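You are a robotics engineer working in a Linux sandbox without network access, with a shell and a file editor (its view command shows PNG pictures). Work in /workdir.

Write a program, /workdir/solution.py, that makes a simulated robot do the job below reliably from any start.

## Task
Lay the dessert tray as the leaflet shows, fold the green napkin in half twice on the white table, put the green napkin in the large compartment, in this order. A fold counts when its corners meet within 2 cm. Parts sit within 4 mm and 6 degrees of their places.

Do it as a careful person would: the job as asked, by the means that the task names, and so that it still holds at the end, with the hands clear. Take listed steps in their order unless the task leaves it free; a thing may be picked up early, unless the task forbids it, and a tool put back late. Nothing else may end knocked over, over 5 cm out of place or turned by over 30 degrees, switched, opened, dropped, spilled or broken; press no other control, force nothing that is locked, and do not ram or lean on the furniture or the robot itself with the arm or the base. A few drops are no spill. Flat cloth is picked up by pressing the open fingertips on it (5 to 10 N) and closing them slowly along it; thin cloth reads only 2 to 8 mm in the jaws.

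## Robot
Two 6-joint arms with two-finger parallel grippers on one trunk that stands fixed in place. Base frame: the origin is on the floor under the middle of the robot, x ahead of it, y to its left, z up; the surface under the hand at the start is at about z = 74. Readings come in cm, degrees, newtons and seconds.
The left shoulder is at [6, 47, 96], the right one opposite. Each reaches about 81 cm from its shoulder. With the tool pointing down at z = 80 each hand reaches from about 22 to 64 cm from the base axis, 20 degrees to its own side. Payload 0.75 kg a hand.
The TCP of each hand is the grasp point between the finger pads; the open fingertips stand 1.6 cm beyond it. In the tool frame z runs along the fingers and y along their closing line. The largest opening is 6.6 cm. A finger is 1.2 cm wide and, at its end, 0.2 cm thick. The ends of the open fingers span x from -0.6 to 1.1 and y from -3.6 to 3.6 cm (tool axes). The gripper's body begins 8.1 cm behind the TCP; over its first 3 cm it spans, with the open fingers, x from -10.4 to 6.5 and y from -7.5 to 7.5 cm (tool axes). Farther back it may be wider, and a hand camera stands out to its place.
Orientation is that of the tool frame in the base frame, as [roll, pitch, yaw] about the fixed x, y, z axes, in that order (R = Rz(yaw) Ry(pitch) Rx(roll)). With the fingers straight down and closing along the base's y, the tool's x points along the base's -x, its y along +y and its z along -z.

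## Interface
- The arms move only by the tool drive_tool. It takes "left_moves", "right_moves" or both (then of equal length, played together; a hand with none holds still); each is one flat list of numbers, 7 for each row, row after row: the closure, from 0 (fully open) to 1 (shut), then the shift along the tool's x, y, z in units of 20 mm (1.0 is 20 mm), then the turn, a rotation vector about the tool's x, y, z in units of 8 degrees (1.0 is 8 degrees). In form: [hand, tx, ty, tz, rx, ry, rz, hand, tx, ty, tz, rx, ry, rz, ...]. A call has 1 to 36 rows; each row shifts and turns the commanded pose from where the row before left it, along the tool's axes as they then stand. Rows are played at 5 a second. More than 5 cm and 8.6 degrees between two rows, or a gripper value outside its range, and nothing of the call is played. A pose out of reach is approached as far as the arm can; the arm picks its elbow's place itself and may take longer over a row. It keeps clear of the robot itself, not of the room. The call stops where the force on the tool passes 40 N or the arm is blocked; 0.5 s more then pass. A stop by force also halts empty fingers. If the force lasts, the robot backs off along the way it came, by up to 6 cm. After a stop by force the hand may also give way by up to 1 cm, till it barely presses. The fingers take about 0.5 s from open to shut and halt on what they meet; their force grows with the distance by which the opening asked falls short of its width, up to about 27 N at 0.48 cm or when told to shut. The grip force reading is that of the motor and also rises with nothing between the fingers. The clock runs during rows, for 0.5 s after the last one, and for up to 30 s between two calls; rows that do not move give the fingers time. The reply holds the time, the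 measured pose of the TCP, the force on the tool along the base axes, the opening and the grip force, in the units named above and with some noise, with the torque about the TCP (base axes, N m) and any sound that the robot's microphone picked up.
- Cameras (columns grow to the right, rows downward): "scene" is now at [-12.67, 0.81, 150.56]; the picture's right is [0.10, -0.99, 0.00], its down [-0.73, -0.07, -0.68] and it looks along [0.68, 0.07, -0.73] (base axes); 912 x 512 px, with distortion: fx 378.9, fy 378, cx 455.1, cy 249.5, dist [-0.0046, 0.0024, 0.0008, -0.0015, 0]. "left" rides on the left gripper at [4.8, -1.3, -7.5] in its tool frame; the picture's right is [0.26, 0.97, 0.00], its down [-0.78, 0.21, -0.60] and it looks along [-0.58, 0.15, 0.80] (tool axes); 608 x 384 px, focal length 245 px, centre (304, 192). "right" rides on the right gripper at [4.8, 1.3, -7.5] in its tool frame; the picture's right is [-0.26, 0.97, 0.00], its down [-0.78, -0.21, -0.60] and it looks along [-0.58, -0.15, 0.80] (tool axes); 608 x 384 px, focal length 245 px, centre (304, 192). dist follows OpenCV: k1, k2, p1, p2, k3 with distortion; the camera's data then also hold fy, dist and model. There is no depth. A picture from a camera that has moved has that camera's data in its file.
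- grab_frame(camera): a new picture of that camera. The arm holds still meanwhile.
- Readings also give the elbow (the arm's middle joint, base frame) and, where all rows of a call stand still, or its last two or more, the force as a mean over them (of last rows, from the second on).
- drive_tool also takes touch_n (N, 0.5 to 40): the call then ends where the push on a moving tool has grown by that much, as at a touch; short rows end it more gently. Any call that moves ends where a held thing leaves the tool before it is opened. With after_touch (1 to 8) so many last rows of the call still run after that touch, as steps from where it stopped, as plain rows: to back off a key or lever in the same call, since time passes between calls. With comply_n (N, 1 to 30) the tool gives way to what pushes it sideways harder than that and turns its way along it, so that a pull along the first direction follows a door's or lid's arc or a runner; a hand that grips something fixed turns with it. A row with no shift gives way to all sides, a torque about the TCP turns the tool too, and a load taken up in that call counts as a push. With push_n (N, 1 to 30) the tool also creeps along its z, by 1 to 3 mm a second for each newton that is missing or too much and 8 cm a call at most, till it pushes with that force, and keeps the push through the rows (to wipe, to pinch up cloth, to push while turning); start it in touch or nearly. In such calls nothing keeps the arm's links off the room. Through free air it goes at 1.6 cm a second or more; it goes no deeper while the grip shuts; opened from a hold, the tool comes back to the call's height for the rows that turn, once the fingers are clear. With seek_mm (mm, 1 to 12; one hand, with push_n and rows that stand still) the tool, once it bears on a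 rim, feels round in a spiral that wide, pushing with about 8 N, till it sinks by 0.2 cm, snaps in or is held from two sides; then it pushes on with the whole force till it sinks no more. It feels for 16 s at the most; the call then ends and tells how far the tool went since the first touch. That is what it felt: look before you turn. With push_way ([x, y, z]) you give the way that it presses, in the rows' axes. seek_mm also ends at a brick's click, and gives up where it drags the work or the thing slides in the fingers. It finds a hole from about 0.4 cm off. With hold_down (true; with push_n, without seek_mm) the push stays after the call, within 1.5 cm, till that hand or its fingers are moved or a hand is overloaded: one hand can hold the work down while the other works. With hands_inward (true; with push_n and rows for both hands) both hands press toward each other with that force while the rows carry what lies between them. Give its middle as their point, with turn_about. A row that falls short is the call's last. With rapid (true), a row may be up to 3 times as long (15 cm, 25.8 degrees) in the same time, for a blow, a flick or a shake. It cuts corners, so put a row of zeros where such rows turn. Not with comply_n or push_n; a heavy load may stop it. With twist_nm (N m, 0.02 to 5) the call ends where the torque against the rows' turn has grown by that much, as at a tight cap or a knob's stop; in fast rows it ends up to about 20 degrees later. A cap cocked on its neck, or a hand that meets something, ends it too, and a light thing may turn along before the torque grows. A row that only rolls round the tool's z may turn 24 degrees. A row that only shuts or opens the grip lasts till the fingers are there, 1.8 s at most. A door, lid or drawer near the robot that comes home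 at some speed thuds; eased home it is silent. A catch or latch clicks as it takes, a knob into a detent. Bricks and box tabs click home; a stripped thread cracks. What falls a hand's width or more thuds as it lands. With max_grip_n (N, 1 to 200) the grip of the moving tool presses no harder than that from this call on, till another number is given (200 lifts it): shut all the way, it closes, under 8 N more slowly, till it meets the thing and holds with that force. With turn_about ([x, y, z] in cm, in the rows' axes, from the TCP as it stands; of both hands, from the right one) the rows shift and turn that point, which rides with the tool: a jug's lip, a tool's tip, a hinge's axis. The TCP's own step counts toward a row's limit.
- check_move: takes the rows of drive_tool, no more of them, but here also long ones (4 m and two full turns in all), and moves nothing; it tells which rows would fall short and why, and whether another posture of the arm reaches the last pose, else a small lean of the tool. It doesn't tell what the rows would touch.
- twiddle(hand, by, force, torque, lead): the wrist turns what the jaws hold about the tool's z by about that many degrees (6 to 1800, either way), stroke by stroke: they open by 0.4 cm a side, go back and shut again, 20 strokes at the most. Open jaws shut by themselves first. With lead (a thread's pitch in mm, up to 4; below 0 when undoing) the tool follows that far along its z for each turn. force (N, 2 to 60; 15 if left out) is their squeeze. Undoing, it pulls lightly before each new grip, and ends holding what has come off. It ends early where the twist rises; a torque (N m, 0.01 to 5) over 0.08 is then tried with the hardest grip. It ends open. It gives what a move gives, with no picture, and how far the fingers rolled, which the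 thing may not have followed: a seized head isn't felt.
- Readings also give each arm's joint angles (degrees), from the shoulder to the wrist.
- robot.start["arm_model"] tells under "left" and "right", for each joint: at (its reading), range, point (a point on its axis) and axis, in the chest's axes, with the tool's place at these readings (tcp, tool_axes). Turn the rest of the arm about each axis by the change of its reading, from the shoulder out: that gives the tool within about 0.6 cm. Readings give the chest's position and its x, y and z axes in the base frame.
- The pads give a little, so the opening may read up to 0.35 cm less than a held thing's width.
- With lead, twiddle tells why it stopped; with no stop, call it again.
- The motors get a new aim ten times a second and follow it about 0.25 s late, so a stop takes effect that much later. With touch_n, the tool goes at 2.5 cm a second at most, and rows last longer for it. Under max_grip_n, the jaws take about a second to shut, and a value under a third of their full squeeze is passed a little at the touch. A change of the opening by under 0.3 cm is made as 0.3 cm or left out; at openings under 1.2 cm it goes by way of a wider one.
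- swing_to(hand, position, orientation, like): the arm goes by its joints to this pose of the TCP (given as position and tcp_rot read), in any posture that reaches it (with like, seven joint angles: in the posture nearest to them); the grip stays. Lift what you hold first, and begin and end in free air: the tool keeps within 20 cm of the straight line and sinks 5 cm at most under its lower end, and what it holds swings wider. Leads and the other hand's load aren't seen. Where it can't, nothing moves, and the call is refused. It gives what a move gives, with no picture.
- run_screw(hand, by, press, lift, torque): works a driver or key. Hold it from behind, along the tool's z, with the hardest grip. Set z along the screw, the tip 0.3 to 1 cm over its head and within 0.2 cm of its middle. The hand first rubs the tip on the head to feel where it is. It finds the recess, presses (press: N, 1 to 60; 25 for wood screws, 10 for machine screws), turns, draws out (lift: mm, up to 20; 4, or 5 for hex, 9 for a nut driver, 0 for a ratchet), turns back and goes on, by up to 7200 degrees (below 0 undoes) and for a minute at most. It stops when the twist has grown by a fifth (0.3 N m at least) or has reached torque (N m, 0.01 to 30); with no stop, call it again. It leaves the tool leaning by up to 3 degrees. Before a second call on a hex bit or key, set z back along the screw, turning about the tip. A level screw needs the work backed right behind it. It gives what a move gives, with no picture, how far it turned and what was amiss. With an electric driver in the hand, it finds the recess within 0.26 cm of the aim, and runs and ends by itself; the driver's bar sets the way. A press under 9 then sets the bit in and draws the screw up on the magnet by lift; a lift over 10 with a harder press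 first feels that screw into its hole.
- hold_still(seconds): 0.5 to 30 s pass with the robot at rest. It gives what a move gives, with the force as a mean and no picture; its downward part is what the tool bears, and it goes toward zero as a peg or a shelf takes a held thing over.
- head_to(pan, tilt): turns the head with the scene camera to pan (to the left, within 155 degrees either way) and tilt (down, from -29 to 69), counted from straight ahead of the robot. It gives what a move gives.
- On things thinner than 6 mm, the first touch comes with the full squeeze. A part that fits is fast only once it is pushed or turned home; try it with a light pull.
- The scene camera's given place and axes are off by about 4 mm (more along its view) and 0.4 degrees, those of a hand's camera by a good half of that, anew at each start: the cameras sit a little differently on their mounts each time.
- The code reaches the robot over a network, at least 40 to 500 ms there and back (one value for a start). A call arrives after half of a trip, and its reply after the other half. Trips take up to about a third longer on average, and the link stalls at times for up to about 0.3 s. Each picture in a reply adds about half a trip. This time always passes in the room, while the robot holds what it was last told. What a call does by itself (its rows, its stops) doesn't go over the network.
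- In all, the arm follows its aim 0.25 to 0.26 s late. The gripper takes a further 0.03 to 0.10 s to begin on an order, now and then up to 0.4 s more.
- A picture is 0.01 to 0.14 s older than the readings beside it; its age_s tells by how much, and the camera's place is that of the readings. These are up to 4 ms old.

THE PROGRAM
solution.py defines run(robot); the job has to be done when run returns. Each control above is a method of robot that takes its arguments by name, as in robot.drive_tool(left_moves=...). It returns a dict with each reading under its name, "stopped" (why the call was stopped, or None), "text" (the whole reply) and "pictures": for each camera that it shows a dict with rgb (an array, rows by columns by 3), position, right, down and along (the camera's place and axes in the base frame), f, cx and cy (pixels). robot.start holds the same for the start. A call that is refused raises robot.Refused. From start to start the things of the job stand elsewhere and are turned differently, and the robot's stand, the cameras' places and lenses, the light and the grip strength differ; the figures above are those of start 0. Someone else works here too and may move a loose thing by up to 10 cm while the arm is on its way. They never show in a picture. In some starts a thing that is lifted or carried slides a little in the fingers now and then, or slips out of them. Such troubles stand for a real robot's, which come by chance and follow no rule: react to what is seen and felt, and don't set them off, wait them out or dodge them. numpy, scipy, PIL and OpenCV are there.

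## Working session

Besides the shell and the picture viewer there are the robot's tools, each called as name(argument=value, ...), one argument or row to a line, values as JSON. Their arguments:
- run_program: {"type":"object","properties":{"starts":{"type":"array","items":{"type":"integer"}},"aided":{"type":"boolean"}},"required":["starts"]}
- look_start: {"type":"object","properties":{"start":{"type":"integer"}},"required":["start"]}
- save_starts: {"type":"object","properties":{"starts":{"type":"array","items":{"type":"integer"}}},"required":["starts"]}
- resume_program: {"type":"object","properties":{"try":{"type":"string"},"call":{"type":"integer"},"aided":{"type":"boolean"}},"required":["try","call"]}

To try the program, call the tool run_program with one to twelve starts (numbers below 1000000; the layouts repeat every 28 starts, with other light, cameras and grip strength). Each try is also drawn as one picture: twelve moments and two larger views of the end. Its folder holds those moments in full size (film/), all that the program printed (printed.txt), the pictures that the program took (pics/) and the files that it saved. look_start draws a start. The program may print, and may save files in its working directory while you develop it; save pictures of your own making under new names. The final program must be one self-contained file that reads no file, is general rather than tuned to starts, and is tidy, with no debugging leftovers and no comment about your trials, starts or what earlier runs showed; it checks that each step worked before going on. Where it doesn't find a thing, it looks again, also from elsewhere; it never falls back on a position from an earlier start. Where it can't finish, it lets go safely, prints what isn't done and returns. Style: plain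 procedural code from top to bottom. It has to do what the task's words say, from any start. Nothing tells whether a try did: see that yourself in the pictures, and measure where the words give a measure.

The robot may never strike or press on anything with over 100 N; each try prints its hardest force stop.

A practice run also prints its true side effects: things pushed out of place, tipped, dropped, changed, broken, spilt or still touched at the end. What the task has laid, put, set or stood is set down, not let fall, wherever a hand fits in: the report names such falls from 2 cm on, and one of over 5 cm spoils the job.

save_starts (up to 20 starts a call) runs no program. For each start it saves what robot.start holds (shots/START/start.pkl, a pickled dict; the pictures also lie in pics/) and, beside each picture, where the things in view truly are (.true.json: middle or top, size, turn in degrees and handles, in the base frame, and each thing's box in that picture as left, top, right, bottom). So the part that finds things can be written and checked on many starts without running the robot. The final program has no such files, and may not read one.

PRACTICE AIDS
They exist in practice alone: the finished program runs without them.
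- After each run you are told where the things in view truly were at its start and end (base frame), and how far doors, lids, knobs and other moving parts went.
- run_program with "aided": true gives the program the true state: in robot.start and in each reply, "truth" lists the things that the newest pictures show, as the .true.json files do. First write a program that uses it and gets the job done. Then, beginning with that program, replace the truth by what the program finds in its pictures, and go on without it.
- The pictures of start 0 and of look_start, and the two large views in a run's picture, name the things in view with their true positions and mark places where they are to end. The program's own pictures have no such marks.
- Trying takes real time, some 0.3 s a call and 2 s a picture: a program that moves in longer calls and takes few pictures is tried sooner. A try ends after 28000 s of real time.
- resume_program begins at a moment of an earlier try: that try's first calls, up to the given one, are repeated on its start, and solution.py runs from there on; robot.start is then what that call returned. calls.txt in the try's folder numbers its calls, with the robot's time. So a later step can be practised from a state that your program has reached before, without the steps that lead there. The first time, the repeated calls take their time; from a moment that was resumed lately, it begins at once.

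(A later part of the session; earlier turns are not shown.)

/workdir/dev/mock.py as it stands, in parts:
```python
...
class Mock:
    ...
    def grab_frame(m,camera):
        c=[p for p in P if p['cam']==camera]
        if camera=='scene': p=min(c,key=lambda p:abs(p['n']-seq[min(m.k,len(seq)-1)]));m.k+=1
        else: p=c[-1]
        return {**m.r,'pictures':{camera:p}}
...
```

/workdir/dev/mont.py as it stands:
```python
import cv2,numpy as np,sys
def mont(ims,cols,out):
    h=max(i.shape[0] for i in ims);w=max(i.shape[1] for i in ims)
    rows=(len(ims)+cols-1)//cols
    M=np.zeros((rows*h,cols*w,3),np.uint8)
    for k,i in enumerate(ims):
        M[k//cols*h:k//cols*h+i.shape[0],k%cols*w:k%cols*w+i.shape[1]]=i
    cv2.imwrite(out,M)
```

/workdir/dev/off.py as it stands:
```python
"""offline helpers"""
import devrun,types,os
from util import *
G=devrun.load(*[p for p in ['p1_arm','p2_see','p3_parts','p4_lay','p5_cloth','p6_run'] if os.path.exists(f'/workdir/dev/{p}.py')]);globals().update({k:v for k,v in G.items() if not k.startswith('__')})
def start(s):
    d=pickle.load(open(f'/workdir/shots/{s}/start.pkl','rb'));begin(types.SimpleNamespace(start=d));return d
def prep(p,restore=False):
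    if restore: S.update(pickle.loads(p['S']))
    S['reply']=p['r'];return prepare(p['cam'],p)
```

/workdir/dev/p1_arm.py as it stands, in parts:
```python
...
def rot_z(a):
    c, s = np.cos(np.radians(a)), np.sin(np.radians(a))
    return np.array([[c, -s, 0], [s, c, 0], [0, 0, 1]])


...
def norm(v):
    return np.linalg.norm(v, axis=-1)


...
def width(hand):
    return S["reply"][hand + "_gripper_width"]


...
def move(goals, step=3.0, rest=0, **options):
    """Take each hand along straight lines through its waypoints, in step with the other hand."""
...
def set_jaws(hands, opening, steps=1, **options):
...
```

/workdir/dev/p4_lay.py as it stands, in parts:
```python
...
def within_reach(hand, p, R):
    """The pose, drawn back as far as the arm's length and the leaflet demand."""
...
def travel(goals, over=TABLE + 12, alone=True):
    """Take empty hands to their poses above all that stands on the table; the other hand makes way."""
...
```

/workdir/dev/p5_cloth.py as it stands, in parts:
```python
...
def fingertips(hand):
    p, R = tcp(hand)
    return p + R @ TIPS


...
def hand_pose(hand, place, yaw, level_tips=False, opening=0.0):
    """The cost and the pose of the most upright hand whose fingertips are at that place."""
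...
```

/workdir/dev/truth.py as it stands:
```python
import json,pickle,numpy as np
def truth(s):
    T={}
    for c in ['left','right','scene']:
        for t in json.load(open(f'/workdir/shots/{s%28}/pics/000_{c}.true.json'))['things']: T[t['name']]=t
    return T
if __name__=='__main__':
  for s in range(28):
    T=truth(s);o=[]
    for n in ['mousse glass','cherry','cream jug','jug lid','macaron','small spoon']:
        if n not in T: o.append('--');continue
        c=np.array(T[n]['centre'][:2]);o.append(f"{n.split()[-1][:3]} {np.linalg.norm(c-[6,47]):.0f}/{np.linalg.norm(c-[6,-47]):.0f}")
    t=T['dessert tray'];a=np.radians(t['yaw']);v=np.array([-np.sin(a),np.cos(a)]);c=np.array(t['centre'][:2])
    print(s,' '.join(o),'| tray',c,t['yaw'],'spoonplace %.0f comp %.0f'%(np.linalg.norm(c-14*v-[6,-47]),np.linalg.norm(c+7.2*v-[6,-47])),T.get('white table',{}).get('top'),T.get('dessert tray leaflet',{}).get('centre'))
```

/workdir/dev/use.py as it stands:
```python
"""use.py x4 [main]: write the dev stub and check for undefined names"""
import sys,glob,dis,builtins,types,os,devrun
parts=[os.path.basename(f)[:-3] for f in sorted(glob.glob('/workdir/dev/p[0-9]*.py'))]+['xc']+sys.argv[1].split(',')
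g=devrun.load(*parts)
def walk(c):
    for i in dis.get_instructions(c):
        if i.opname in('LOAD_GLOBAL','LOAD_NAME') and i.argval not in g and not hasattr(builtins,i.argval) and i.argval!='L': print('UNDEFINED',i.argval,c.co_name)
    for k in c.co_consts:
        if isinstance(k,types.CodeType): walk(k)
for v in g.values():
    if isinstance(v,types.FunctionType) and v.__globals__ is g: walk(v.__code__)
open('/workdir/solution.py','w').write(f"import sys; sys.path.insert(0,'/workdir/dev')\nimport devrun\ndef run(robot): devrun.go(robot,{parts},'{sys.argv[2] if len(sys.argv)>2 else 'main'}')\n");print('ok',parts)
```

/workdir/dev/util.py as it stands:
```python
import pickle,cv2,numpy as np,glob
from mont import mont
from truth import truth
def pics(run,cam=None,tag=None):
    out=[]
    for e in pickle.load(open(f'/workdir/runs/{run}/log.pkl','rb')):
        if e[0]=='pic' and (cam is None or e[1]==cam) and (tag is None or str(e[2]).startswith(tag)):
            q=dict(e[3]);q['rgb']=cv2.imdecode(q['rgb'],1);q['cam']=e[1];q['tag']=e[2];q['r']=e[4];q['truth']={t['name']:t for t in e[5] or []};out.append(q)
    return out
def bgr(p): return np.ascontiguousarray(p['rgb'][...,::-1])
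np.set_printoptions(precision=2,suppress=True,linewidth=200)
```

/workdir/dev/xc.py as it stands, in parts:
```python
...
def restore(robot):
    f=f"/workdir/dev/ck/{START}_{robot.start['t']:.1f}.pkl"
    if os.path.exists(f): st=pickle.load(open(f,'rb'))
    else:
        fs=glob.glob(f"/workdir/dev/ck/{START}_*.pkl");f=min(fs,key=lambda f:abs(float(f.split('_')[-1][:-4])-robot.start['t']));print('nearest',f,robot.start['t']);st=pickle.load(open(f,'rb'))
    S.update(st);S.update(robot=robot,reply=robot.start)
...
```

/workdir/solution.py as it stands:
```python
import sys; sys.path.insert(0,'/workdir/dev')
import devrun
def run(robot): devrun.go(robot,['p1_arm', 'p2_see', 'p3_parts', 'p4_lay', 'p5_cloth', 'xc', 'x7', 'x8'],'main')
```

```bash
cd /workdir/dev; cat p2_see.py; cat devrun.py; cat sv2.py pv.py top.py mock.py; nproc; free -g
```

```text
# ---------------------------------------------------------------- pictures

# A finger's two outline edges, from its tip backward: tool x, distance from the gripping face, tool z.
FINGER_EDGES = np.array([[[0.854, 0.174, 1.6], [1.457, 1.478, -1.4]],
                         [[-0.102, -0.007, 1.6], [-1.161, 0.284, -1.4]]])


def given_axes(shot):
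    u, _, v = np.linalg.svd(np.column_stack([shot["right"], shot["down"], shot["along"]]))
    return u @ v


def prepare(camera, shot):
    """A picture without distortion and colour cast, in which the table's brightness is about 1."""
    lens = np.array([[shot["f"], 0, shot["cx"] - 0.5], [0, shot.get("fy", shot["f"]), shot["cy"] - 0.5],
                     [0, 0, 1]])
    rgb = np.asarray(shot["rgb"], np.float32)
    if shot.get("dist") is not None:
        maps = cv2.initUndistortRectifyMap(lens, np.array(shot["dist"], float), None, lens,
                                           rgb.shape[1::-1], cv2.CV_32FC1)
        rgb = np.clip(cv2.remap(rgb, *maps, cv2.INTER_CUBIC, borderMode=cv2.BORDER_REPLICATE), 0, 255)
    rgb = cv2.GaussianBlur(rgb, (0, 0), 0.7)
    some = rgb[::4, ::4].reshape(-1, 3)
    pale = some[(some.min(1) > 0.62 * some.max(1)) & (some[:, 1] > 80) & (some.max(1) < 250)]
    if len(pale) > 300:
        S["white"][camera] = np.median(pale[pale[:, 1] >= np.median(pale[:, 1])], axis=0)
    rgb = rgb / S["white"][camera]
    red, green, blue = np.moveaxis(np.log(rgb + 0.06), 2, 0)
    pic = {"camera": camera, "lens": lens, "rgb": rgb, "light": rgb @ np.float32([0.3, 0.6, 0.1]),
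           "warm": red - blue, "rosy": red + blue - 2 * green, "green": green - np.maximum(red, blue - 0.1),
           "given": (np.array(shot["position"], float), given_axes(shot))}
    pic["vivid"], pic["hue"] = cv2.cartToPolar(pic["warm"], pic["rosy"], angleInDegrees=True)
    pic["wood"] = ((pic["warm"] > 0.2) & (green - blue > 0.07) & (pic["light"] < 0.45 + pic["warm"])).astype(np.float32)
    pic["fingers"] = np.zeros(rgb.shape[:2], np.float32)
    if camera in SIDE:
        offset, turn = S["mount"][camera]
        R = pic["given"][1] @ turn.T
        pic["joints"], pic["gap"] = inverse(camera, pic["given"][0] - R @ offset, R), width(camera)
        for side in (-1, 1):
            (a, a2), (b, b2) = project(pic, finger_edges(pic, side), mount(camera, S["error"][camera]))
            wedge = np.int32([a + 900 * unit(a2 - a), a, b, b + 900 * unit(b2 - b)])
            cv2.fillPoly(pic["fingers"], [wedge], 1.0)
            cv2.line(pic["fingers"], np.int32(a + 165 * unit(a2 - a)).tolist(), wedge[0].tolist(), 1.0, 60)
        pic["fingers"] = cv2.dilate(pic["fingers"], np.ones((5, 5)))
    pic["eye"] = eye(pic, S["error"][camera])
    return pic


def look(camera):
    return prepare(camera, S["robot"].grab_frame(camera=camera)["pictures"][camera])


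def mount(hand, error):
    """A hand camera's true place and axes in its tool frame."""
    offset, turn = S["mount"][hand]
    return offset + error[6:9], rot_vec(error[9:12]) @ turn


def eye(pic, error):
    """The true place and axes of the camera that took the picture."""
    if pic["camera"] not in SIDE:
        return pic["given"][0] + error[:3], rot_vec(error[3:]) @ pic["given"][1]
    p, R = forward(pic["camera"], pic["joints"] + error[:6])
    offset, turn = mount(pic["camera"], error)
    return p + R @ offset, R @ turn


def project(pic, points, view=None):
    place, axes = pic["eye"] if view is None else view
    q = (points - place) @ axes @ pic["lens"].T
    return np.where(q[..., 2:] > 0.5, q[..., :2] / np.maximum(q[..., 2:], 0.5), -1e4)


def on_level(pic, pixels, z, view=None):
    """Where the rays through the pixels reach the height z."""
    place, axes = pic["eye"] if view is None else view
    pixels = np.asarray(pixels, float)
    rays = np.concatenate([pixels, np.ones_like(pixels[..., :1])], -1) @ (axes @ np.linalg.inv(pic["lens"])).T
    return place + rays * (z - place[2]) / np.minimum(rays[..., 2:], -1e-3)


def sample(layer, pixels, outside=0.0):
    return ndimage.map_coordinates(layer, [pixels[..., 1], pixels[..., 0]], order=1, cval=outside)


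def across(pic, points, along, outward, view=None):
    """Pixels of points on an edge, the edge's outward normals there and the pixels to a cm outward."""
    pixels = project(pic, points, view)
    run = unit(project(pic, points + 0.05 * along, view) - pixels)
    normals = np.stack([run[:, 1], -run[:, 0]], 1)
    scale = np.sum((project(pic, points + 0.05 * outward, view) - pixels) * normals, 1) / 0.05
    return pixels, normals * np.sign(scale)[:, None], abs(scale)


def snap(pixels, normals, reach, response, least):
    """Shift each pixel along its normal to where response(pixels) peaks; also which of them found one."""
    steps = np.arange(-reach, reach + 0.1, 0.5)
    values = response(pixels[:, None] + steps[:, None] * normals[:, None])
    best, each = values.argmax(1), np.arange(len(pixels))
    k = np.clip(best, 1, len(steps) - 2)
    before, peak, after = values[each, k - 1], values[each, k], values[each, k + 1]
    shift = steps[k] + np.clip(0.25 * (before - after) / np.minimum(before + after - 2 * peak, -1e-6), -1, 1)
    return pixels + shift[:, None] * normals, (k == best) & (peak > least)


def finger_edges(pic, side):
    return (FINGER_EDGES + [0, pic["gap"] / 2, 0]) * [1, side, 1]


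def match_fingers(pics, reach=18):
    """Points on the fingers' edges (tool frame), with the pixels and normals at which they are seen."""
    pic, light = pics[0], np.mean([p["light"] for p in pics], axis=0)
    points, along, outward = [], [], []
    for side in (-1, 1):
        edges = finger_edges(pic, side)
        for edge, other in (edges, edges[::-1]):
            for t in np.linspace(0.1, 0.9, 6):
                points.append(edge[0] + t * (edge[1] - edge[0]))
                along.append(edge[1] - edge[0])
                outward.append(edge[1] - other[1])
    view = mount(pic["camera"], S["error"][pic["camera"]])
    pixels, normals, _ = across(pic, np.array(points), np.array(along), np.array(outward), view)
    n = normals[:, None]
    pixels, ok = snap(pixels, normals, reach,
                      lambda q: (sample(light, q + n) - sample(light, q - n))
                      * (sample(light, q - 3 * n) < 0.5), 0.06)
    return np.array(points)[ok], pixels[ok], normals[ok]


# ---------------------------------------------------------------- the tray

TRAY_HALF = np.array([11.3, 18.5])
TRAY_FLOOR = 0.6
RINGS = [(-7.0, 3.0, 1.2, 0.4), (0.5, 2.405, 1.2, 0.4), (7.4, 2.117, 0.9, 0.2)]      # u, radius, top, width
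RING_ROW = -8.52
COMPARTMENT = np.array([0.0, 7.2, TRAY_FLOOR])
RIM_TOP, RIM_FOOT = -1, -2


def tray_outline():
    """Points on the tray's ridges and outer edges (tray frame), their normals and each ridge's width."""
    rows = []
    for u, radius, top, wide in RINGS:
        for a in np.arange(0, 360, 12):
            rows.append([*([u, RING_ROW, top] + radius * rot_z(a)[:, 0]), *rot_z(a)[:, 0], wide])
    lines = [((-9.5, -3.785, 1.87), (9.5, -3.785, 1.87), (0, 1, 0), 0.6, 20)]
    for s in (-1, 1):
        v = -15.01 + 2.05 * s
        lines.append(((-6, v, 0.89), (6, v, 0.89), (0, 1, 0), 0.25, 14))
        lines.append(((6.94 * s, -16.4, 0.89), (6.94 * s, -13.6, 0.89), (1, 0, 0), 0.25, 5))
        for kind, z, inset in ((RIM_TOP, 1.74, 0.0), (RIM_FOOT, 0.2, 0.17)):
            u, v = s * (TRAY_HALF - inset)
            lines.append(((u, -16.5, z), (u, 16.5, z), (s, 0, 0), kind, 28))
            lines.append(((-9.3, v, z), (9.3, v, z), (0, s, 0), kind, 16))
    for a, b, normal, kind, count in lines:
        rows += [[*point, *normal, kind] for point in np.linspace(a, b, count)]
    rows = np.array(rows, float)
    return rows[:, :3], rows[:, 3:6], rows[:, 6]


TRAY_POINTS, TRAY_NORMALS, TRAY_KINDS = tray_outline()


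def from_tray(points, tray=None):
    tray = S["tray"] if tray is None else tray
    return np.asarray(points, float) @ rot_z(tray[2]).T + at(tray, TABLE)


def in_tray(points):
    return (np.asarray(points, float) - at(S["tray"], TABLE)) @ rot_z(S["tray"][2])


def match_tray(pic, view, tray, reach):
    """The tray's points that the picture shows, with the pixels and normals at which it shows them."""
    points, outward = from_tray(TRAY_POINTS, tray), TRAY_NORMALS @ rot_z(tray[2]).T
    pixels, normals, scale = across(pic, points, np.cross(outward, UP), outward, view)
    facing = np.sum((view[0] - points) * outward, 1) / (view[0][2] - TABLE)
    shown = (TRAY_KINDS > 0) | np.where(TRAY_KINDS == RIM_TOP, facing < 0, facing > 0.25)
    light, wood, n = pic["light"], pic["wood"], normals[:, None]
    crest = np.clip(0.3 * TRAY_KINDS * scale, 0, 5)[:, None, None] * n
    flank = np.clip(0.5 * TRAY_KINDS * scale + 1.2, 1.5, 8)[:, None, None] * n

    def response(q):
        a, b = (sample(light, q + s * crest) - sample(light, q + s * flank) for s in (-1, 1))
        ridge = (np.minimum(a, b) / 2 + (a + b) / 4) / (sample(light, q) + 0.03)
        ridge *= sample(wood, q + flank) * sample(wood, q - flank)
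        rim = (sample(light, q + n) - sample(light, q - n)) * 0.5
        rim *= sample(wood, q - 4 * n) * (1 - sample(wood, q + 4 * n, 1))
        return np.where(TRAY_KINDS[:, None] > 0, ridge, rim) * (sample(pic["fingers"], q, 1) == 0)

    pixels, ok = snap(pixels, normals, reach, response, 0.03)
    return TRAY_POINTS[ok & shown], pixels[ok & shown], normals[ok & shown]


def misfit(pic, view, points, pixels, normals):
    return np.sum((project(pic, points, view) - pixels) * normals, 1)


def tamed(residuals, scale):
    """Residuals whose squares grow only slowly beyond scale, so that wrong matches count little."""
    return np.sign(residuals) * scale * np.sqrt(np.log1p((residuals / scale) ** 2))


def fit_tray(pic, tray, reaches, slack=(1e-3, 1e-3), view=None):
    """Fit the tray's place and turn; the camera may give way by slack (cm, degrees)."""
    place, axes = pic["eye"] if view is None else view
    x = np.zeros(9)
    spread = np.repeat([3.0, *slack], 3)

    def view_of(x):
        return place + x[3:6], rot_vec(x[6:]) @ axes

    for reach in reaches:
        points, pixels, normals = match_tray(pic, view_of(x), tray + x[:3], reach)

        def residuals(x):
            off = misfit(pic, view_of(x), from_tray(points, tray + x[:3]), pixels, normals)
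            return np.r_[tamed(off, reach / 5), x / spread]

        fit = least_squares(residuals, x, max_nfev=15)
        x = fit.x
    good = abs(fit.fun[:-9]) < reach / 4
    return tray + x[:3], view_of(x), (points[good], pixels[good], normals[good])


CELL = 0.25                                     # cm to a cell of the maps of the table
MAP_ORIGIN = np.array([15.0, -75.0])
MAP_XY = MAP_ORIGIN + CELL * np.stack(np.mgrid[:340, :620], -1)


def from_above(pic, layer, z, outside=0.0):
    """A layer of the picture as a map of the level z; rows run along x, columns along y."""
    return sample(layer.astype(np.float32), project(pic, np.dstack([MAP_XY, np.full(MAP_XY.shape[:2], z)])),
                  outside)


def find_tray(pic):
    """Search the scene picture for the tray; None if it is not seen."""
    wood = ndimage.binary_opening(from_above(pic, pic["wood"], TABLE + 1) > 0.5, iterations=2)
    labels, count = ndimage.label(ndimage.binary_fill_holes(wood))
    fits = []
    for k in 1 + np.flatnonzero(np.bincount(labels.ravel(), minlength=count + 1)[1:] * CELL ** 2 > 350):
        middle, size, turn = cv2.minAreaRect(MAP_XY[labels == k].astype(np.float32))
        if abs(np.sort(size) - 2 * TRAY_HALF - 1).max() < 4:
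            for half_turn in (0, 180):
                guess = np.array([*middle, wrap(turn + half_turn + 90 * (size[0] > size[1]))])
                tray, _, matches = fit_tray(pic, guess, (6, 4, 2.5), (0.1, 0.1))
                fits.append((len(matches[0]), list(tray)))
    return np.array(max(fits)[1]) if fits and max(fits)[0] > 60 else None


def sight_tray(pic):
    """Match the tray in a hand camera's picture whose axes may be off by several degrees."""
    grid = np.stack(np.mgrid[4:pic["light"].shape[1]:8, 4:pic["light"].shape[0]:8], -1).reshape(-1, 2)
    grid = grid[sample(pic["fingers"], grid) == 0]
    wood, (place, axes) = sample(pic["wood"], grid) > 0.5, pic["eye"]

    def overlap(turn):
        seen = in_tray(on_level(pic, grid, TABLE + 1, (place, axes @ rot_vec(turn))))
        return np.sum((abs(seen[:, :2]) < TRAY_HALF + 0.2).all(1) == wood)

    turn = max(itertools.product(range(-8, 9, 2), range(-8, 9, 2), range(-6, 7, 3)), key=overlap)
    return fit_tray(pic, S["tray"], (14, 10, 7, 5, 3, 2.5), (0.5, 3), (place, axes @ rot_vec(turn)))[2]
"""dev-only wrapper: logs every call"""
import pickle,time,cv2,sys,traceback,numpy as np
np.set_printoptions(precision=2,suppress=True,linewidth=220)
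class Logged:
    def __init__(s,robot):
        s.robot=robot;s.start=robot.start;s.Refused=robot.Refused;s.log=[];s.last=robot.start;s.t0=time.time();s.truth={};s.n=0;s.S={};s.tag=''
        s.truth.update({t['name']:t for t in robot.start.get('truth') or []})
    def __getattr__(s,name):
        def call(**k):
            r=getattr(s.robot,name)(**k);s.n+=1
            s.truth.update({t['name']:t for t in r.get('truth') or []})
            who='>'.join(f.name for f in traceback.extract_stack()[-5:-1])
            if name=='grab_frame':
                q=dict(r['pictures'][k['camera']]);q['rgb']=cv2.imencode('.png',q['rgb'])[1];q['n']=s.n;q['who']=who
                q['S']=pickle.dumps({a:b for a,b in s.S.items() if a not in('robot','reply')})
                s.log.append(('pic',k['camera'],s.tag,q,{a:b for a,b in s.last.items() if a!='pictures'},list(s.truth.values())))
            else:
                if 'left_position' in r: s.last=r
                s.log.append((name,k,who,{a:b for a,b in r.items() if a!='pictures'},s.n))
                if r.get('stopped') and 'touch_n' not in k: print('  STOP',s.n,who,r['stopped'][:150])
            return r
        return call
    def save(s):
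        pickle.dump(s.log,open('log.pkl','wb'));print('real',round(time.time()-s.t0))
def load(*parts):
    g={}
    g['note']=lambda *a:print(getattr(g.get('L'),'n',''),*[round(float(x),2) if isinstance(x,(float,np.floating)) else x for x in a])
    for p in parts: exec(compile(open(f'/workdir/dev/{p}.py').read(),p+'.py','exec'),g)
    return g
def go(robot,parts,main):
    g=load(*parts);L=Logged(robot);L.S=g['S'];g['L']=L
    out=sys.stdout;sys.stdout=open('out.txt','w',buffering=1)
    try: g[main](L)
    except Exception: traceback.print_exc(file=sys.stdout);print(traceback.format_exc()[-120:],file=out)
    finally: L.save();sys.stdout=out
"""sv2.py tags first count runs...: one row of small scene crops per run"""
from util import *
import sys
tags=sys.argv[1].split(',');a,n=int(sys.argv[2]),int(sys.argv[3]);ims=[];w=min(1900//n,420);h=w*3//4
for pat in sys.argv[4:]:
  for d in sorted(glob.glob(f'/workdir/runs/{pat}*')):
    run=d.split('/')[-1]
    P=[p for p in pics(run) if p['cam']=='scene' and any(str(p['tag']).startswith(t) for t in tags)]
    P=P[a:][:n]
    row=[cv2.putText(cv2.resize(bgr(p)[180:390,270:550],(w,h),interpolation=cv2.INTER_CUBIC),f"{run[9:]}:{p['n']} {p['tag']}",(3,14),0,.5,(0,255,255),2) for p in P]
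    ims+=row+[np.zeros((h,w,3),np.uint8)]*(n-len(row))
mont(ims,n,'a.png')
"""pv.py run n n run n..: raw pictures"""
from util import *
import sys
ims=[]
for a in sys.argv[1:]:
    if '_' in a: run=a;P={p['n']:p for p in pics(a)};continue
    for p in ([P[min(k for k in P if k>=int(a))]] if a.isdigit() else [p for p in P.values() if str(p['tag']).startswith(a)]):
        im=bgr(p)
        if p['cam']=='scene': im=cv2.resize(im[140:380,230:610],(608,384),interpolation=cv2.INTER_CUBIC)
        ims.append(cv2.putText(im,f"{run[9:]}:{p['n']} {p['cam'][0]} {p['tag']}",(5,18),0,.6,(0,255,255),2))
n=len(ims)
if n>6: ims=[cv2.resize(i,(456,288),interpolation=cv2.INTER_AREA) for i in ims]
mont(ims,4 if n>6 else 3 if n!=4 else 2,'a.png')
"""top.py run n n run n..: rectified top views (x up, y left), 10 px/cm, truth corners in red"""
from off import *
import sys
def topview(raw,k=10,half=23,centre=None):
    q=prep(raw,True);C=np.array(raw['truth'][NAPKIN]['own_corners']) if NAPKIN in raw['truth'] else None
    m=centre if centre is not None else (np.array(raw['truth'][NAPKIN]['centre'][:2]) if C is not None else MAP_XY[cloth_map(q)].mean(0))
    u=np.arange(half,-half,-1/k);P=np.stack([*np.meshgrid(m[0]+u,m[1]+u,indexing='ij'),np.full((len(u),)*2,74.2)],-1)
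    px=project(q,P).astype(np.float32);im=cv2.remap(np.uint8(np.clip(q['rgb'][...,::-1]*220,0,255)),px[...,0],px[...,1],cv2.INTER_CUBIC)
    to=lambda p:(int(round((half-p[1]+m[1])*k)),int(round((half-p[0]+m[0])*k)))
    if C is not None:
        for i,c in enumerate(C): c2=on_level(q,project(q,c),74.2);cv2.circle(im,to(c2),3,(0,0,255),1);cv2.putText(im,str(i),to(c2),0,.5,(0,0,255),1)
    return cv2.putText(im,f"{raw['n']} {raw['tag']}",(3,15),0,.55,(255,0,0),2),to,q
if __name__=='__main__':
    ims=[]
    for a in sys.argv[1:]:
        if '_' in a: P={p['n']:p for p in pics(a)};continue
        ims.append(topview(P[min(k for k in P if k>=int(a))])[0])
    mont(ims,min(4,len(ims)),'a.png')
"""mock.py start run: dry run of the stub with kinematic arms and canned pictures"""
from off import *
import sys,os,itertools
from scipy.spatial.transform import Rotation
s=int(sys.argv[1]);P=pics(sys.argv[2]);seq=[int(a) for a in sys.argv[3:]]
class Mock:
    Refused=RuntimeError
    def __init__(m):
        m.start=pickle.load(open(f'/workdir/shots/{s}/start.pkl','rb'));m.start['truth']=list(truth(s).values());m.r={k:v for k,v in m.start.items() if k!='pictures'};m.r['stopped']=None;m.k=0
    def drive_tool(m,**k):
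        for h in SIDE:
            if h+'_moves' not in k: continue
            p=np.array(m.r[h+'_position']);R=Rotation.from_euler('xyz',m.r[h+'_tcp_rot'],degrees=True).as_matrix();rows=np.reshape(k[h+'_moves'],(-1,7));worst=99
            for row in rows: p=p+R@row[1:4]*2;R=R@rot_vec(row[4:]*8);worst=min(worst,ease(h,p,R))
            if worst<-6: print('  mock: ease',h,round(worst),p)
            m.r={**m.r,h+'_position':list(p),h+'_tcp_rot':list(Rotation.from_matrix(R).as_euler('xyz',degrees=True)),h+'_gripper_width':max(6.6*(1-row[0]),.2),'t':m.r['t']+len(rows)/5+.5}
        return m.r
    def head_to(m,**k): return m.r
    def hold_still(m,**k): return m.r
    def grab_frame(m,camera):
        c=[p for p in P if p['cam']==camera]
        if camera=='scene': p=min(c,key=lambda p:abs(p['n']-seq[min(m.k,len(seq)-1)]));m.k+=1
        else: p=c[-1]
        return {**m.r,'pictures':{camera:p}}
os.makedirs(f'/tmp/m_start{s}',exist_ok=True);os.chdir(f'/tmp/m_start{s}');g={};exec(open('/workdir/solution.py').read(),g);g['run'](Mock());print(open('out.txt').read())
2
               total        used        free      shared  buff/cache   available
Mem:               3           0           3           0           0           3
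Swap:              0           0           0
```

resume_program(
  try="022_start3",
  call=118,
  aided=true,
)

```text
start 3: the program ran to its end; ended at 333 s after 21 calls; force stops 0; side effects: none; picture: runs/023_start3/film.png
truly, at the start (base frame, cm): dessert tray middle [44.5, -46.2, 75.0], turned -172.0 degrees; mousse glass middle [37.2, -13.5, 77.2], turned -76.0 degrees; cherry middle [57.5, 0.5, 75.0], turned -68.0 degrees; cream jug middle [52.5, -15.9, 76.5], turned -86.0 degrees; jug lid middle [45.6, -8.8, 75.3], turned -26.0 degrees; macaron middle [54.4, -5.7, 75.0], turned -67.0 degrees; small spoon middle [35.8, -2.4, 74.5], turned 69.0 degrees; green napkin middle [51.3, 13.0, 76.2], its own corners [[56.7, 10.4, 74.1], [50.6, 3.6, 74.6], [45.9, 7.7, 76.0], [56.3, 22.3, 74.1]], 21% lying open; white table top [57.5, -5.0, 74.0], turned -90.0 degrees; large compartment top [45.5, -53.4, 74.5], turned -172.0 degrees
truly, at the end (base frame, cm): dessert tray middle [44.3, -46.0, 75.0], turned -172.0 degrees; mousse glass middle [50.0, -36.6, 77.8], turned -100.0 degrees; cherry middle [47.4, 81.6, 75.0], turned -5.0 degrees; cream jug middle [42.8, -37.8, 77.6], turned -109.0 degrees; jug lid middle [50.0, -30.8, 76.1], turned -50.0 degrees; macaron middle [36.1, -38.6, 75.6], turned -92.0 degrees; small spoon middle [44.3, -30.4, 76.0], turned 37.0 degrees; green napkin middle [39.9, -2.4, 75.3], its own corners [[40.0, -6.6, 74.1], [29.2, -11.9, 74.1], [50.2, -5.8, 74.1], [45.8, -6.5, 74.1]], 28% lying open; white table top [57.5, -5.0, 74.0], turned -90.0 degrees; large compartment top [45.4, -53.1, 74.5], turned -172.0 degrees
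```

```bash
cd /workdir/dev; cat ../runs/023_start3/out.txt; python pv.py 023_start3 1 above held chang cdown carried
```

```text
8 PINCH right yaw 104 lean 29 f [4.7 4.7] [0.39 0.43 0.06] w 0.19
11 chang open 0.15 top 99.0 [[42.1, -4.9, 74.1], [36.4, -5.6, 95.1], [40.0, 4.1, 74.1], [42.3, 0.2, 74.1]] w 2.0 0.19 real 51
13 chang open 0.15 top 97.7 [[40.3, -4.5, 74.1], [45.4, 1.2, 92.5], [50.2, -5.8, 74.1], [45.9, -6.4, 74.1]] w 2.0 0.19 real 65
16 cdown open 0.26 top 78.3 [[40.0, -6.6, 74.1], [29.3, -12.0, 74.0], [50.2, -5.8, 74.1], [45.8, -6.5, 74.1]] w 2.0 0.19 real 82
20 carried open 0.28 top 78.2 [[40.0, -6.6, 74.1], [29.2, -11.9, 74.1], [50.2, -5.8, 74.1], [45.8, -6.5, 74.1]] w 2.0 5.37 real 91
20 GAPS carried [12.  21.9  4.5  5.8 10.2 17.5]
21 CHECKPOINT carried 333.2
real 92
```

View /workdir/dev/a.png

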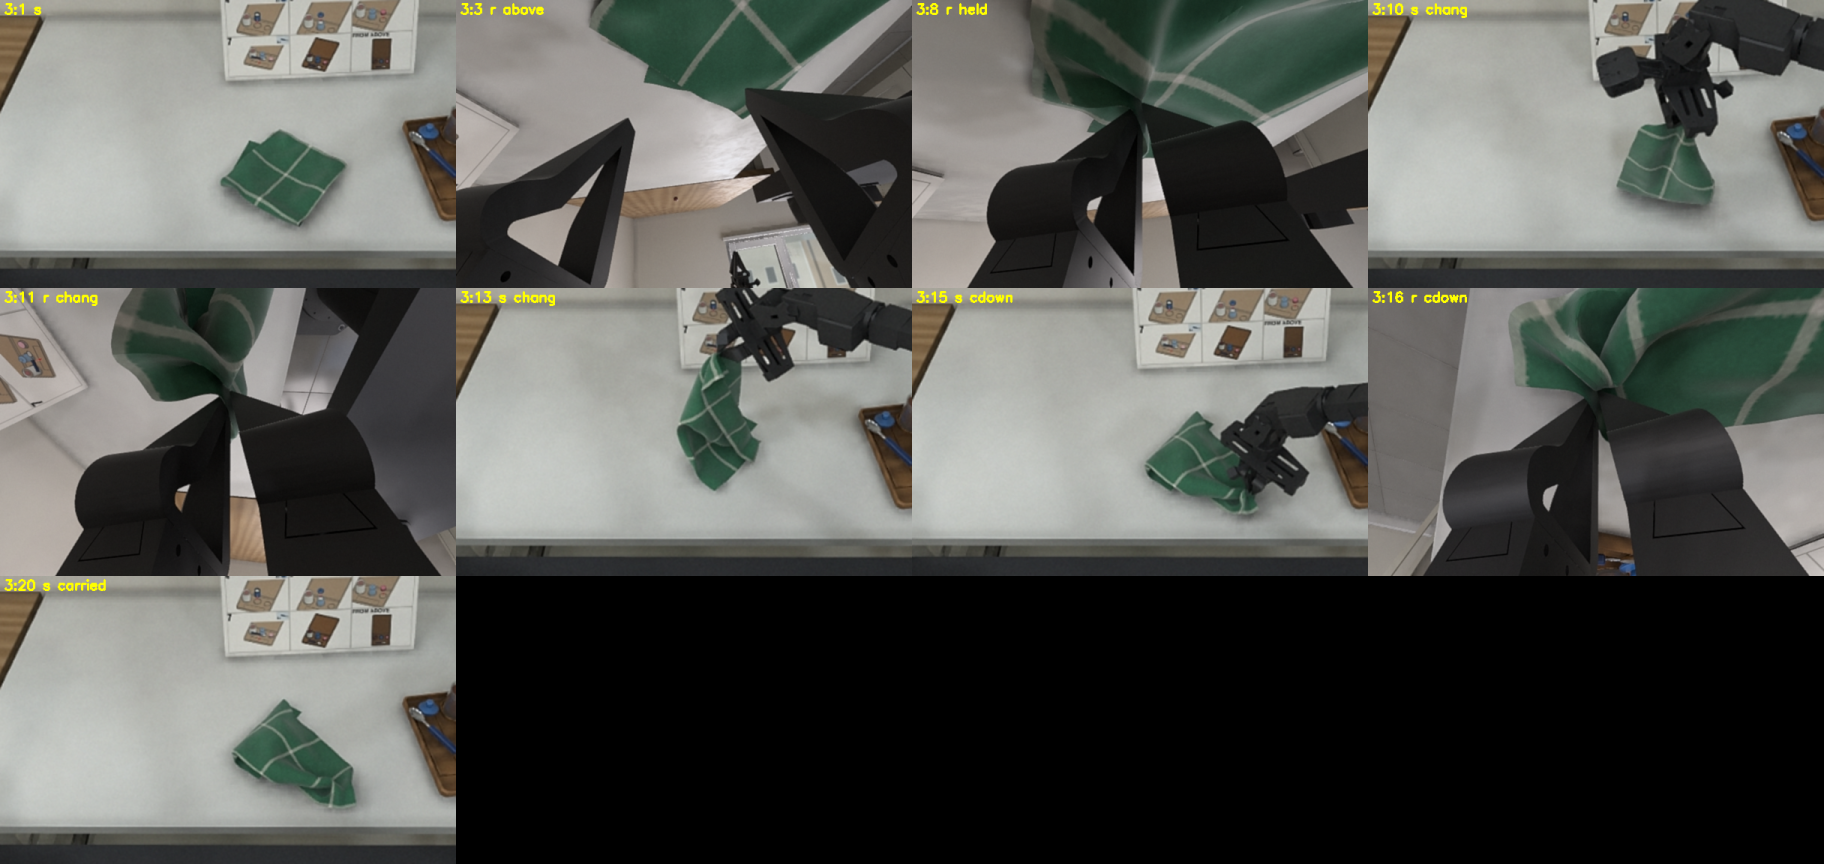

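```bash
cd /workdir/dev; tail -12 ../runs/022_start3/out.txt; python top.py 023_start3 1
```

```text
1 rect [43.    3.61] [17.73 33.08] -3.07
1 FOLD 28.95 [array([36.5 ,  3.96]), array([47.41,  3.82])] 10.92 -0.7
1 left [[0.28, -0.0], [0.34, -0.27], [0.66, -0.38], [0.48, -0.44], [0.36, -0.37], [0.36, -0.37], [0.22, -0.29], [0.01, -0.32]] [9, 21, 11, 16, 27, 17, 22, 26]
1 right [[0.74, -0.01], [0.75, 0.03], [0.63, 0.25], [0.63, 0.25], [0.63, 0.25], [0.74, 0.19], [0.63, 0.25], [0.34, 0.27]] [8, 30, 13, 13, 16, 27, 20, 11]
9 PINCH left yaw 0 lean 16 f [7. 7.] [ 0.07 -0.12  0.14] w 0.19
10 PINCH right yaw 0 lean 48 f [4.5 4.5] [ 0.23  0.36 -0.08] w 0.24
12 fhang open 0.08 top 93.2 [[56.8, -4.3, 77.1], [58.9, -4.8, 77.1], [54.5, -0.1, 78.8], [55.3, -3.0, 76.8]] w 0.22 0.24 real 96
14 down open 0.27 top 78.2 [[51.5, -0.3, 74.1], [52.0, -1.4, 74.1], [49.0, 4.7, 74.1], [50.2, 0.2, 74.1]] w 0.19 0.24 real 127
18 fold2 open 0.29 top 77.1 [[51.6, -0.3, 74.1], [52.0, -1.4, 74.1], [49.1, 4.7, 74.1], [50.3, 0.2, 74.1]] w 2.0 1.97 real 148
18 GAPS fold2 [1.2 6.8 4.7 1.4 5.6 2.3]
19 CHECKPOINT fold2 290.7
real 149
```

View /workdir/dev/a.png

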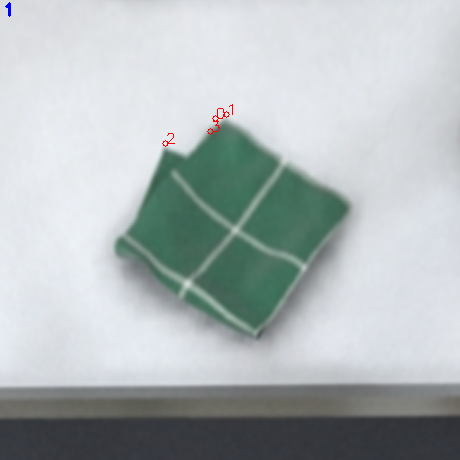

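```bash
cd /workdir/dev; python - <<'E'
from util import *
import numpy as np
for p in pics('023_start3'):
    t=p['truth']['green napkin'];print(p['n'],p['cam'],p['tag'],np.array(t['own_corners']).round(2).tolist(),t['top_z'])
print(t)
E
python pv.py 023_start3 3 8 11 16; cat ../runs/023_start3/calls.txt | tail -25 | cut -c1-200
```

```text
1 scene  [[51.6, -0.3, 74.1], [52.0, -1.4, 74.1], [49.1, 4.7, 74.1], [50.3, 0.2, 74.1]] 77.1
3 right above [[51.6, -0.3, 74.1], [52.0, -1.4, 74.1], [49.1, 4.7, 74.1], [50.3, 0.2, 74.1]] 77.1
8 right held [[51.8, 0.1, 74.1], [49.1, -1.0, 74.4], [49.7, 4.7, 74.1], [50.4, 0.6, 74.1]] 78.0
10 scene chang [[42.1, -4.8, 74.1], [36.4, -5.6, 95.1], [40.0, 4.1, 74.1], [42.3, 0.2, 74.1]] 99.0
11 right chang [[42.1, -4.9, 74.1], [36.4, -5.6, 95.1], [40.0, 4.1, 74.1], [42.3, 0.2, 74.1]] 99.0
13 scene chang [[40.3, -4.5, 74.1], [45.4, 1.2, 92.5], [50.2, -5.8, 74.1], [45.9, -6.4, 74.1]] 97.7
15 scene cdown [[40.0, -6.6, 74.1], [29.3, -12.0, 74.1], [50.2, -5.8, 74.1], [45.8, -6.5, 74.1]] 78.3
16 right cdown [[40.0, -6.6, 74.1], [29.3, -12.0, 74.0], [50.2, -5.8, 74.1], [45.8, -6.5, 74.1]] 78.3
20 scene carried [[40.0, -6.6, 74.1], [29.2, -11.9, 74.1], [50.2, -5.8, 74.1], [45.8, -6.5, 74.1]] 78.2
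{'name': 'green napkin', 'centre': [39.9, -2.4, 75.3], 'corners': [[28.4, -14.3, 75.4], [36.9, -14.5, 74.4], [52.5, -2.2, 75.4], [38.8, 7.6, 76.2]], 'top_z': 78.2, 'own_corners': [[40.0, -6.6, 74.1], [29.2, -11.9, 74.1], [50.2, -5.8, 74.1], [45.8, -6.5, 74.1]], 'lies_open': 0.28}
115 285.1 s drive_tool
116 289.4 s drive_tool
117 289.5 s grab_frame
118 290.7 s hold_still
119 291.4 s grab_frame
120 297.4 s drive_tool
121 297.5 s grab_frame
122 299.5 s drive_tool
123 300.9 s drive_tool
124 303.6 s drive_tool
125 305.0 s drive_tool
126 305.2 s grab_frame
127 310.8 s drive_tool
128 310.9 s grab_frame
129 311.1 s grab_frame
130 317.5 s drive_tool
131 317.6 s grab_frame
132 323.6 s drive_tool
133 323.8 s grab_frame
134 324.0 s grab_frame
135 325.6 s drive_tool
136 327.2 s drive_tool
137 331.8 s drive_tool
138 331.9 s grab_frame
139 333.2 s hold_still
```

View /workdir/dev/a.png

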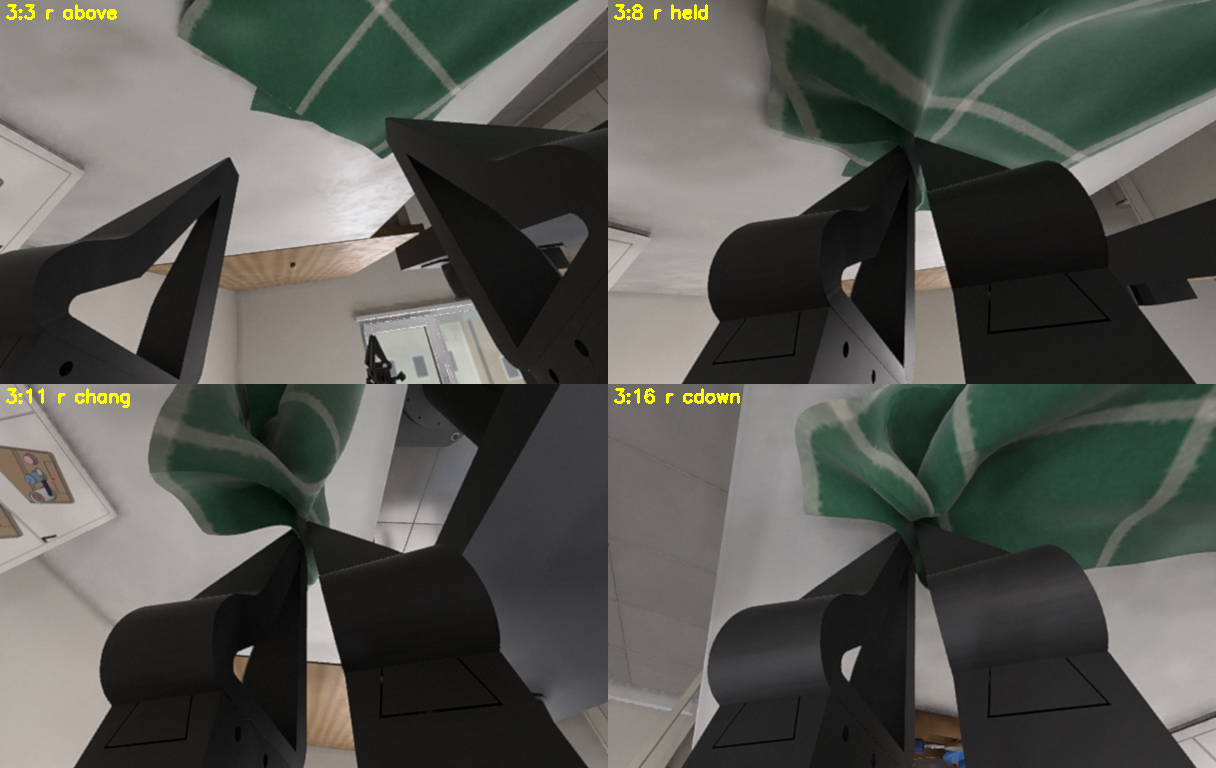

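```bash
cd /workdir/dev; cat > x8.py <<'E'
def corners():
    S['robot'].grab_frame(camera='right');return np.array(L.truth[NAPKIN]['own_corners'])
def probe(spot,yaw,depth,opening=5.4,steps=4,hand='right',lift=False):
    p,R=hand_pose(hand,at(spot,TABLE),yaw,True,OPENING)[1]
    S['closure'][hand]=1-opening/OPENING
    if norm(tcp(hand)[0]-p)>15: travel({hand:within_reach(hand,p+5*UP,R)},alone=False)
    else: move({hand:way(hand,p+4*UP,R)})
    move({hand:[(p+0.8*UP,R)]},step=1.5,rest=1);f0=S['reply'][hand+'_force'][2]
    move({hand:[(p-depth*UP,R)]},step=0.5,rest=1);f1=S['reply'][hand+'_force'][2];z1=fingertips(hand)[2]-(p+R@TIPS)[2]
    L.tag='pressed';C0=corners()
    set_jaws([hand],0,steps);L.tag='shut';C1=corners();f2=S['reply'][hand+'_force'][2];z2=fingertips(hand)[2]-(p+R@TIPS)[2]
    note('PROBE',spot,int(yaw),'lean',int(np.degrees(np.arcsin(-R[2,0]))),depth,'f',f1-f0,f2-f0,'z',z1,z2,'moved',norm(C1-C0).round(1),'w',width(hand))
    if lift:
        move({hand:[(p+8*UP,R)]},step=1.5,rest=1);L.tag='up';note(corners().round(1).tolist(),width(hand));return
    set_jaws([hand],opening,4)
    move({hand:[(p+4*UP,R)]},step=1.5)
def main(robot):
    restore(robot)
    K=np.array([51.5,-0.6]);out=5;o=rot_z(out)[:2,0]
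    probe(K-5.5*o,out+90,1.0)
    probe(K-6.5*o,out,0.4)
    probe(K-6.5*o,out,1.0)
    probe(K-5.5*o,out+90,1.8)
    probe(K-2*o,out+90,0.6,6.6,lift=True)
E
python use.py x7,x8
```

```text
ok ['p1_arm', 'p2_see', 'p3_parts', 'p4_lay', 'p5_cloth', 'xc', 'x7', 'x8']
```

resume_program(
  try="022_start3",
  call=118,
  aided=true,
)

```text
start 3: the program ran to its end; ended at 352 s after 40 calls; force stops 0; side effects: dt napkin is still touched; picture: runs/024_start3/film.png
truly, at the start (base frame, cm): dessert tray middle [44.5, -46.2, 75.0], turned -172.0 degrees; mousse glass middle [37.2, -13.5, 77.2], turned -76.0 degrees; cherry middle [57.5, 0.5, 75.0], turned -68.0 degrees; cream jug middle [52.5, -15.9, 76.5], turned -86.0 degrees; jug lid middle [45.6, -8.8, 75.3], turned -26.0 degrees; macaron middle [54.4, -5.7, 75.0], turned -67.0 degrees; small spoon middle [35.8, -2.4, 74.5], turned 69.0 degrees; green napkin middle [51.3, 13.0, 76.2], its own corners [[56.7, 10.4, 74.1], [50.6, 3.6, 74.6], [45.9, 7.7, 76.0], [56.3, 22.3, 74.1]], 21% lying open; white table top [57.5, -5.0, 74.0], turned -90.0 degrees; large compartment top [45.5, -53.4, 74.5], turned -172.0 degrees
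truly, at the end (base frame, cm): dessert tray middle [44.3, -46.0, 75.0], turned -172.0 degrees; mousse glass middle [50.0, -36.6, 77.8], turned -100.0 degrees; cherry middle [47.4, 81.6, 75.0], turned -5.0 degrees; cream jug middle [42.8, -37.8, 77.6], turned -109.0 degrees; jug lid middle [50.0, -30.8, 76.1], turned -50.0 degrees; macaron middle [36.1, -38.6, 75.6], turned -92.0 degrees; small spoon middle [44.3, -30.4, 76.0], turned 37.0 degrees; green napkin middle [41.7, -1.6, 75.1], its own corners [[53.0, -1.2, 74.1], [50.1, -2.0, 80.4], [50.6, 3.5, 74.1], [50.8, -0.6, 74.1]], 27% lying open; large compartment top [45.4, -53.1, 74.5], turned -172.0 degrees; dessert tray leaflet middle [76.5, -10.0, 87.3], turned -87.0 degrees
```

```bash
cd /workdir/dev; cat ../runs/024_start3/out.txt; python pv.py 024_start3 pressed shut up
```

```text
6 PROBE [46.02 -1.08] 95 lean 20 1.0 f 6.3 4.6 z 0.03 0.03 moved [2.2 2.4 0.8 0.9] w 0.22
14 PROBE [45.02 -1.17] 5 lean 20 0.4 f 4.9 2.4 z 0.03 0.06 moved [0.5 2.8 0.2 0.2] w 0.24
22 PROBE [45.02 -1.17] 5 lean 20 1.0 f 8.6 4.2 z 0.06 0.04 moved [0.3 0.8 0.  0.5] w 0.19
30 PROBE [46.02 -1.08] 95 lean 20 1.8 f 12.6 10.2 z 0.04 0.02 moved [1.1 2.5 1.1 0.5] w 0.19
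38 PROBE [49.51 -0.77] 95 lean 29 0.6 f 3.5 1.0 z 0.06 0.02 moved [1.4 0.8 1.7 1.7] w 0.19
40 [[53.0, -1.2, 74.1], [50.1, -2.0, 80.4], [50.6, 3.5, 74.1], [50.8, -0.6, 74.1]] 0.19
real 147
```

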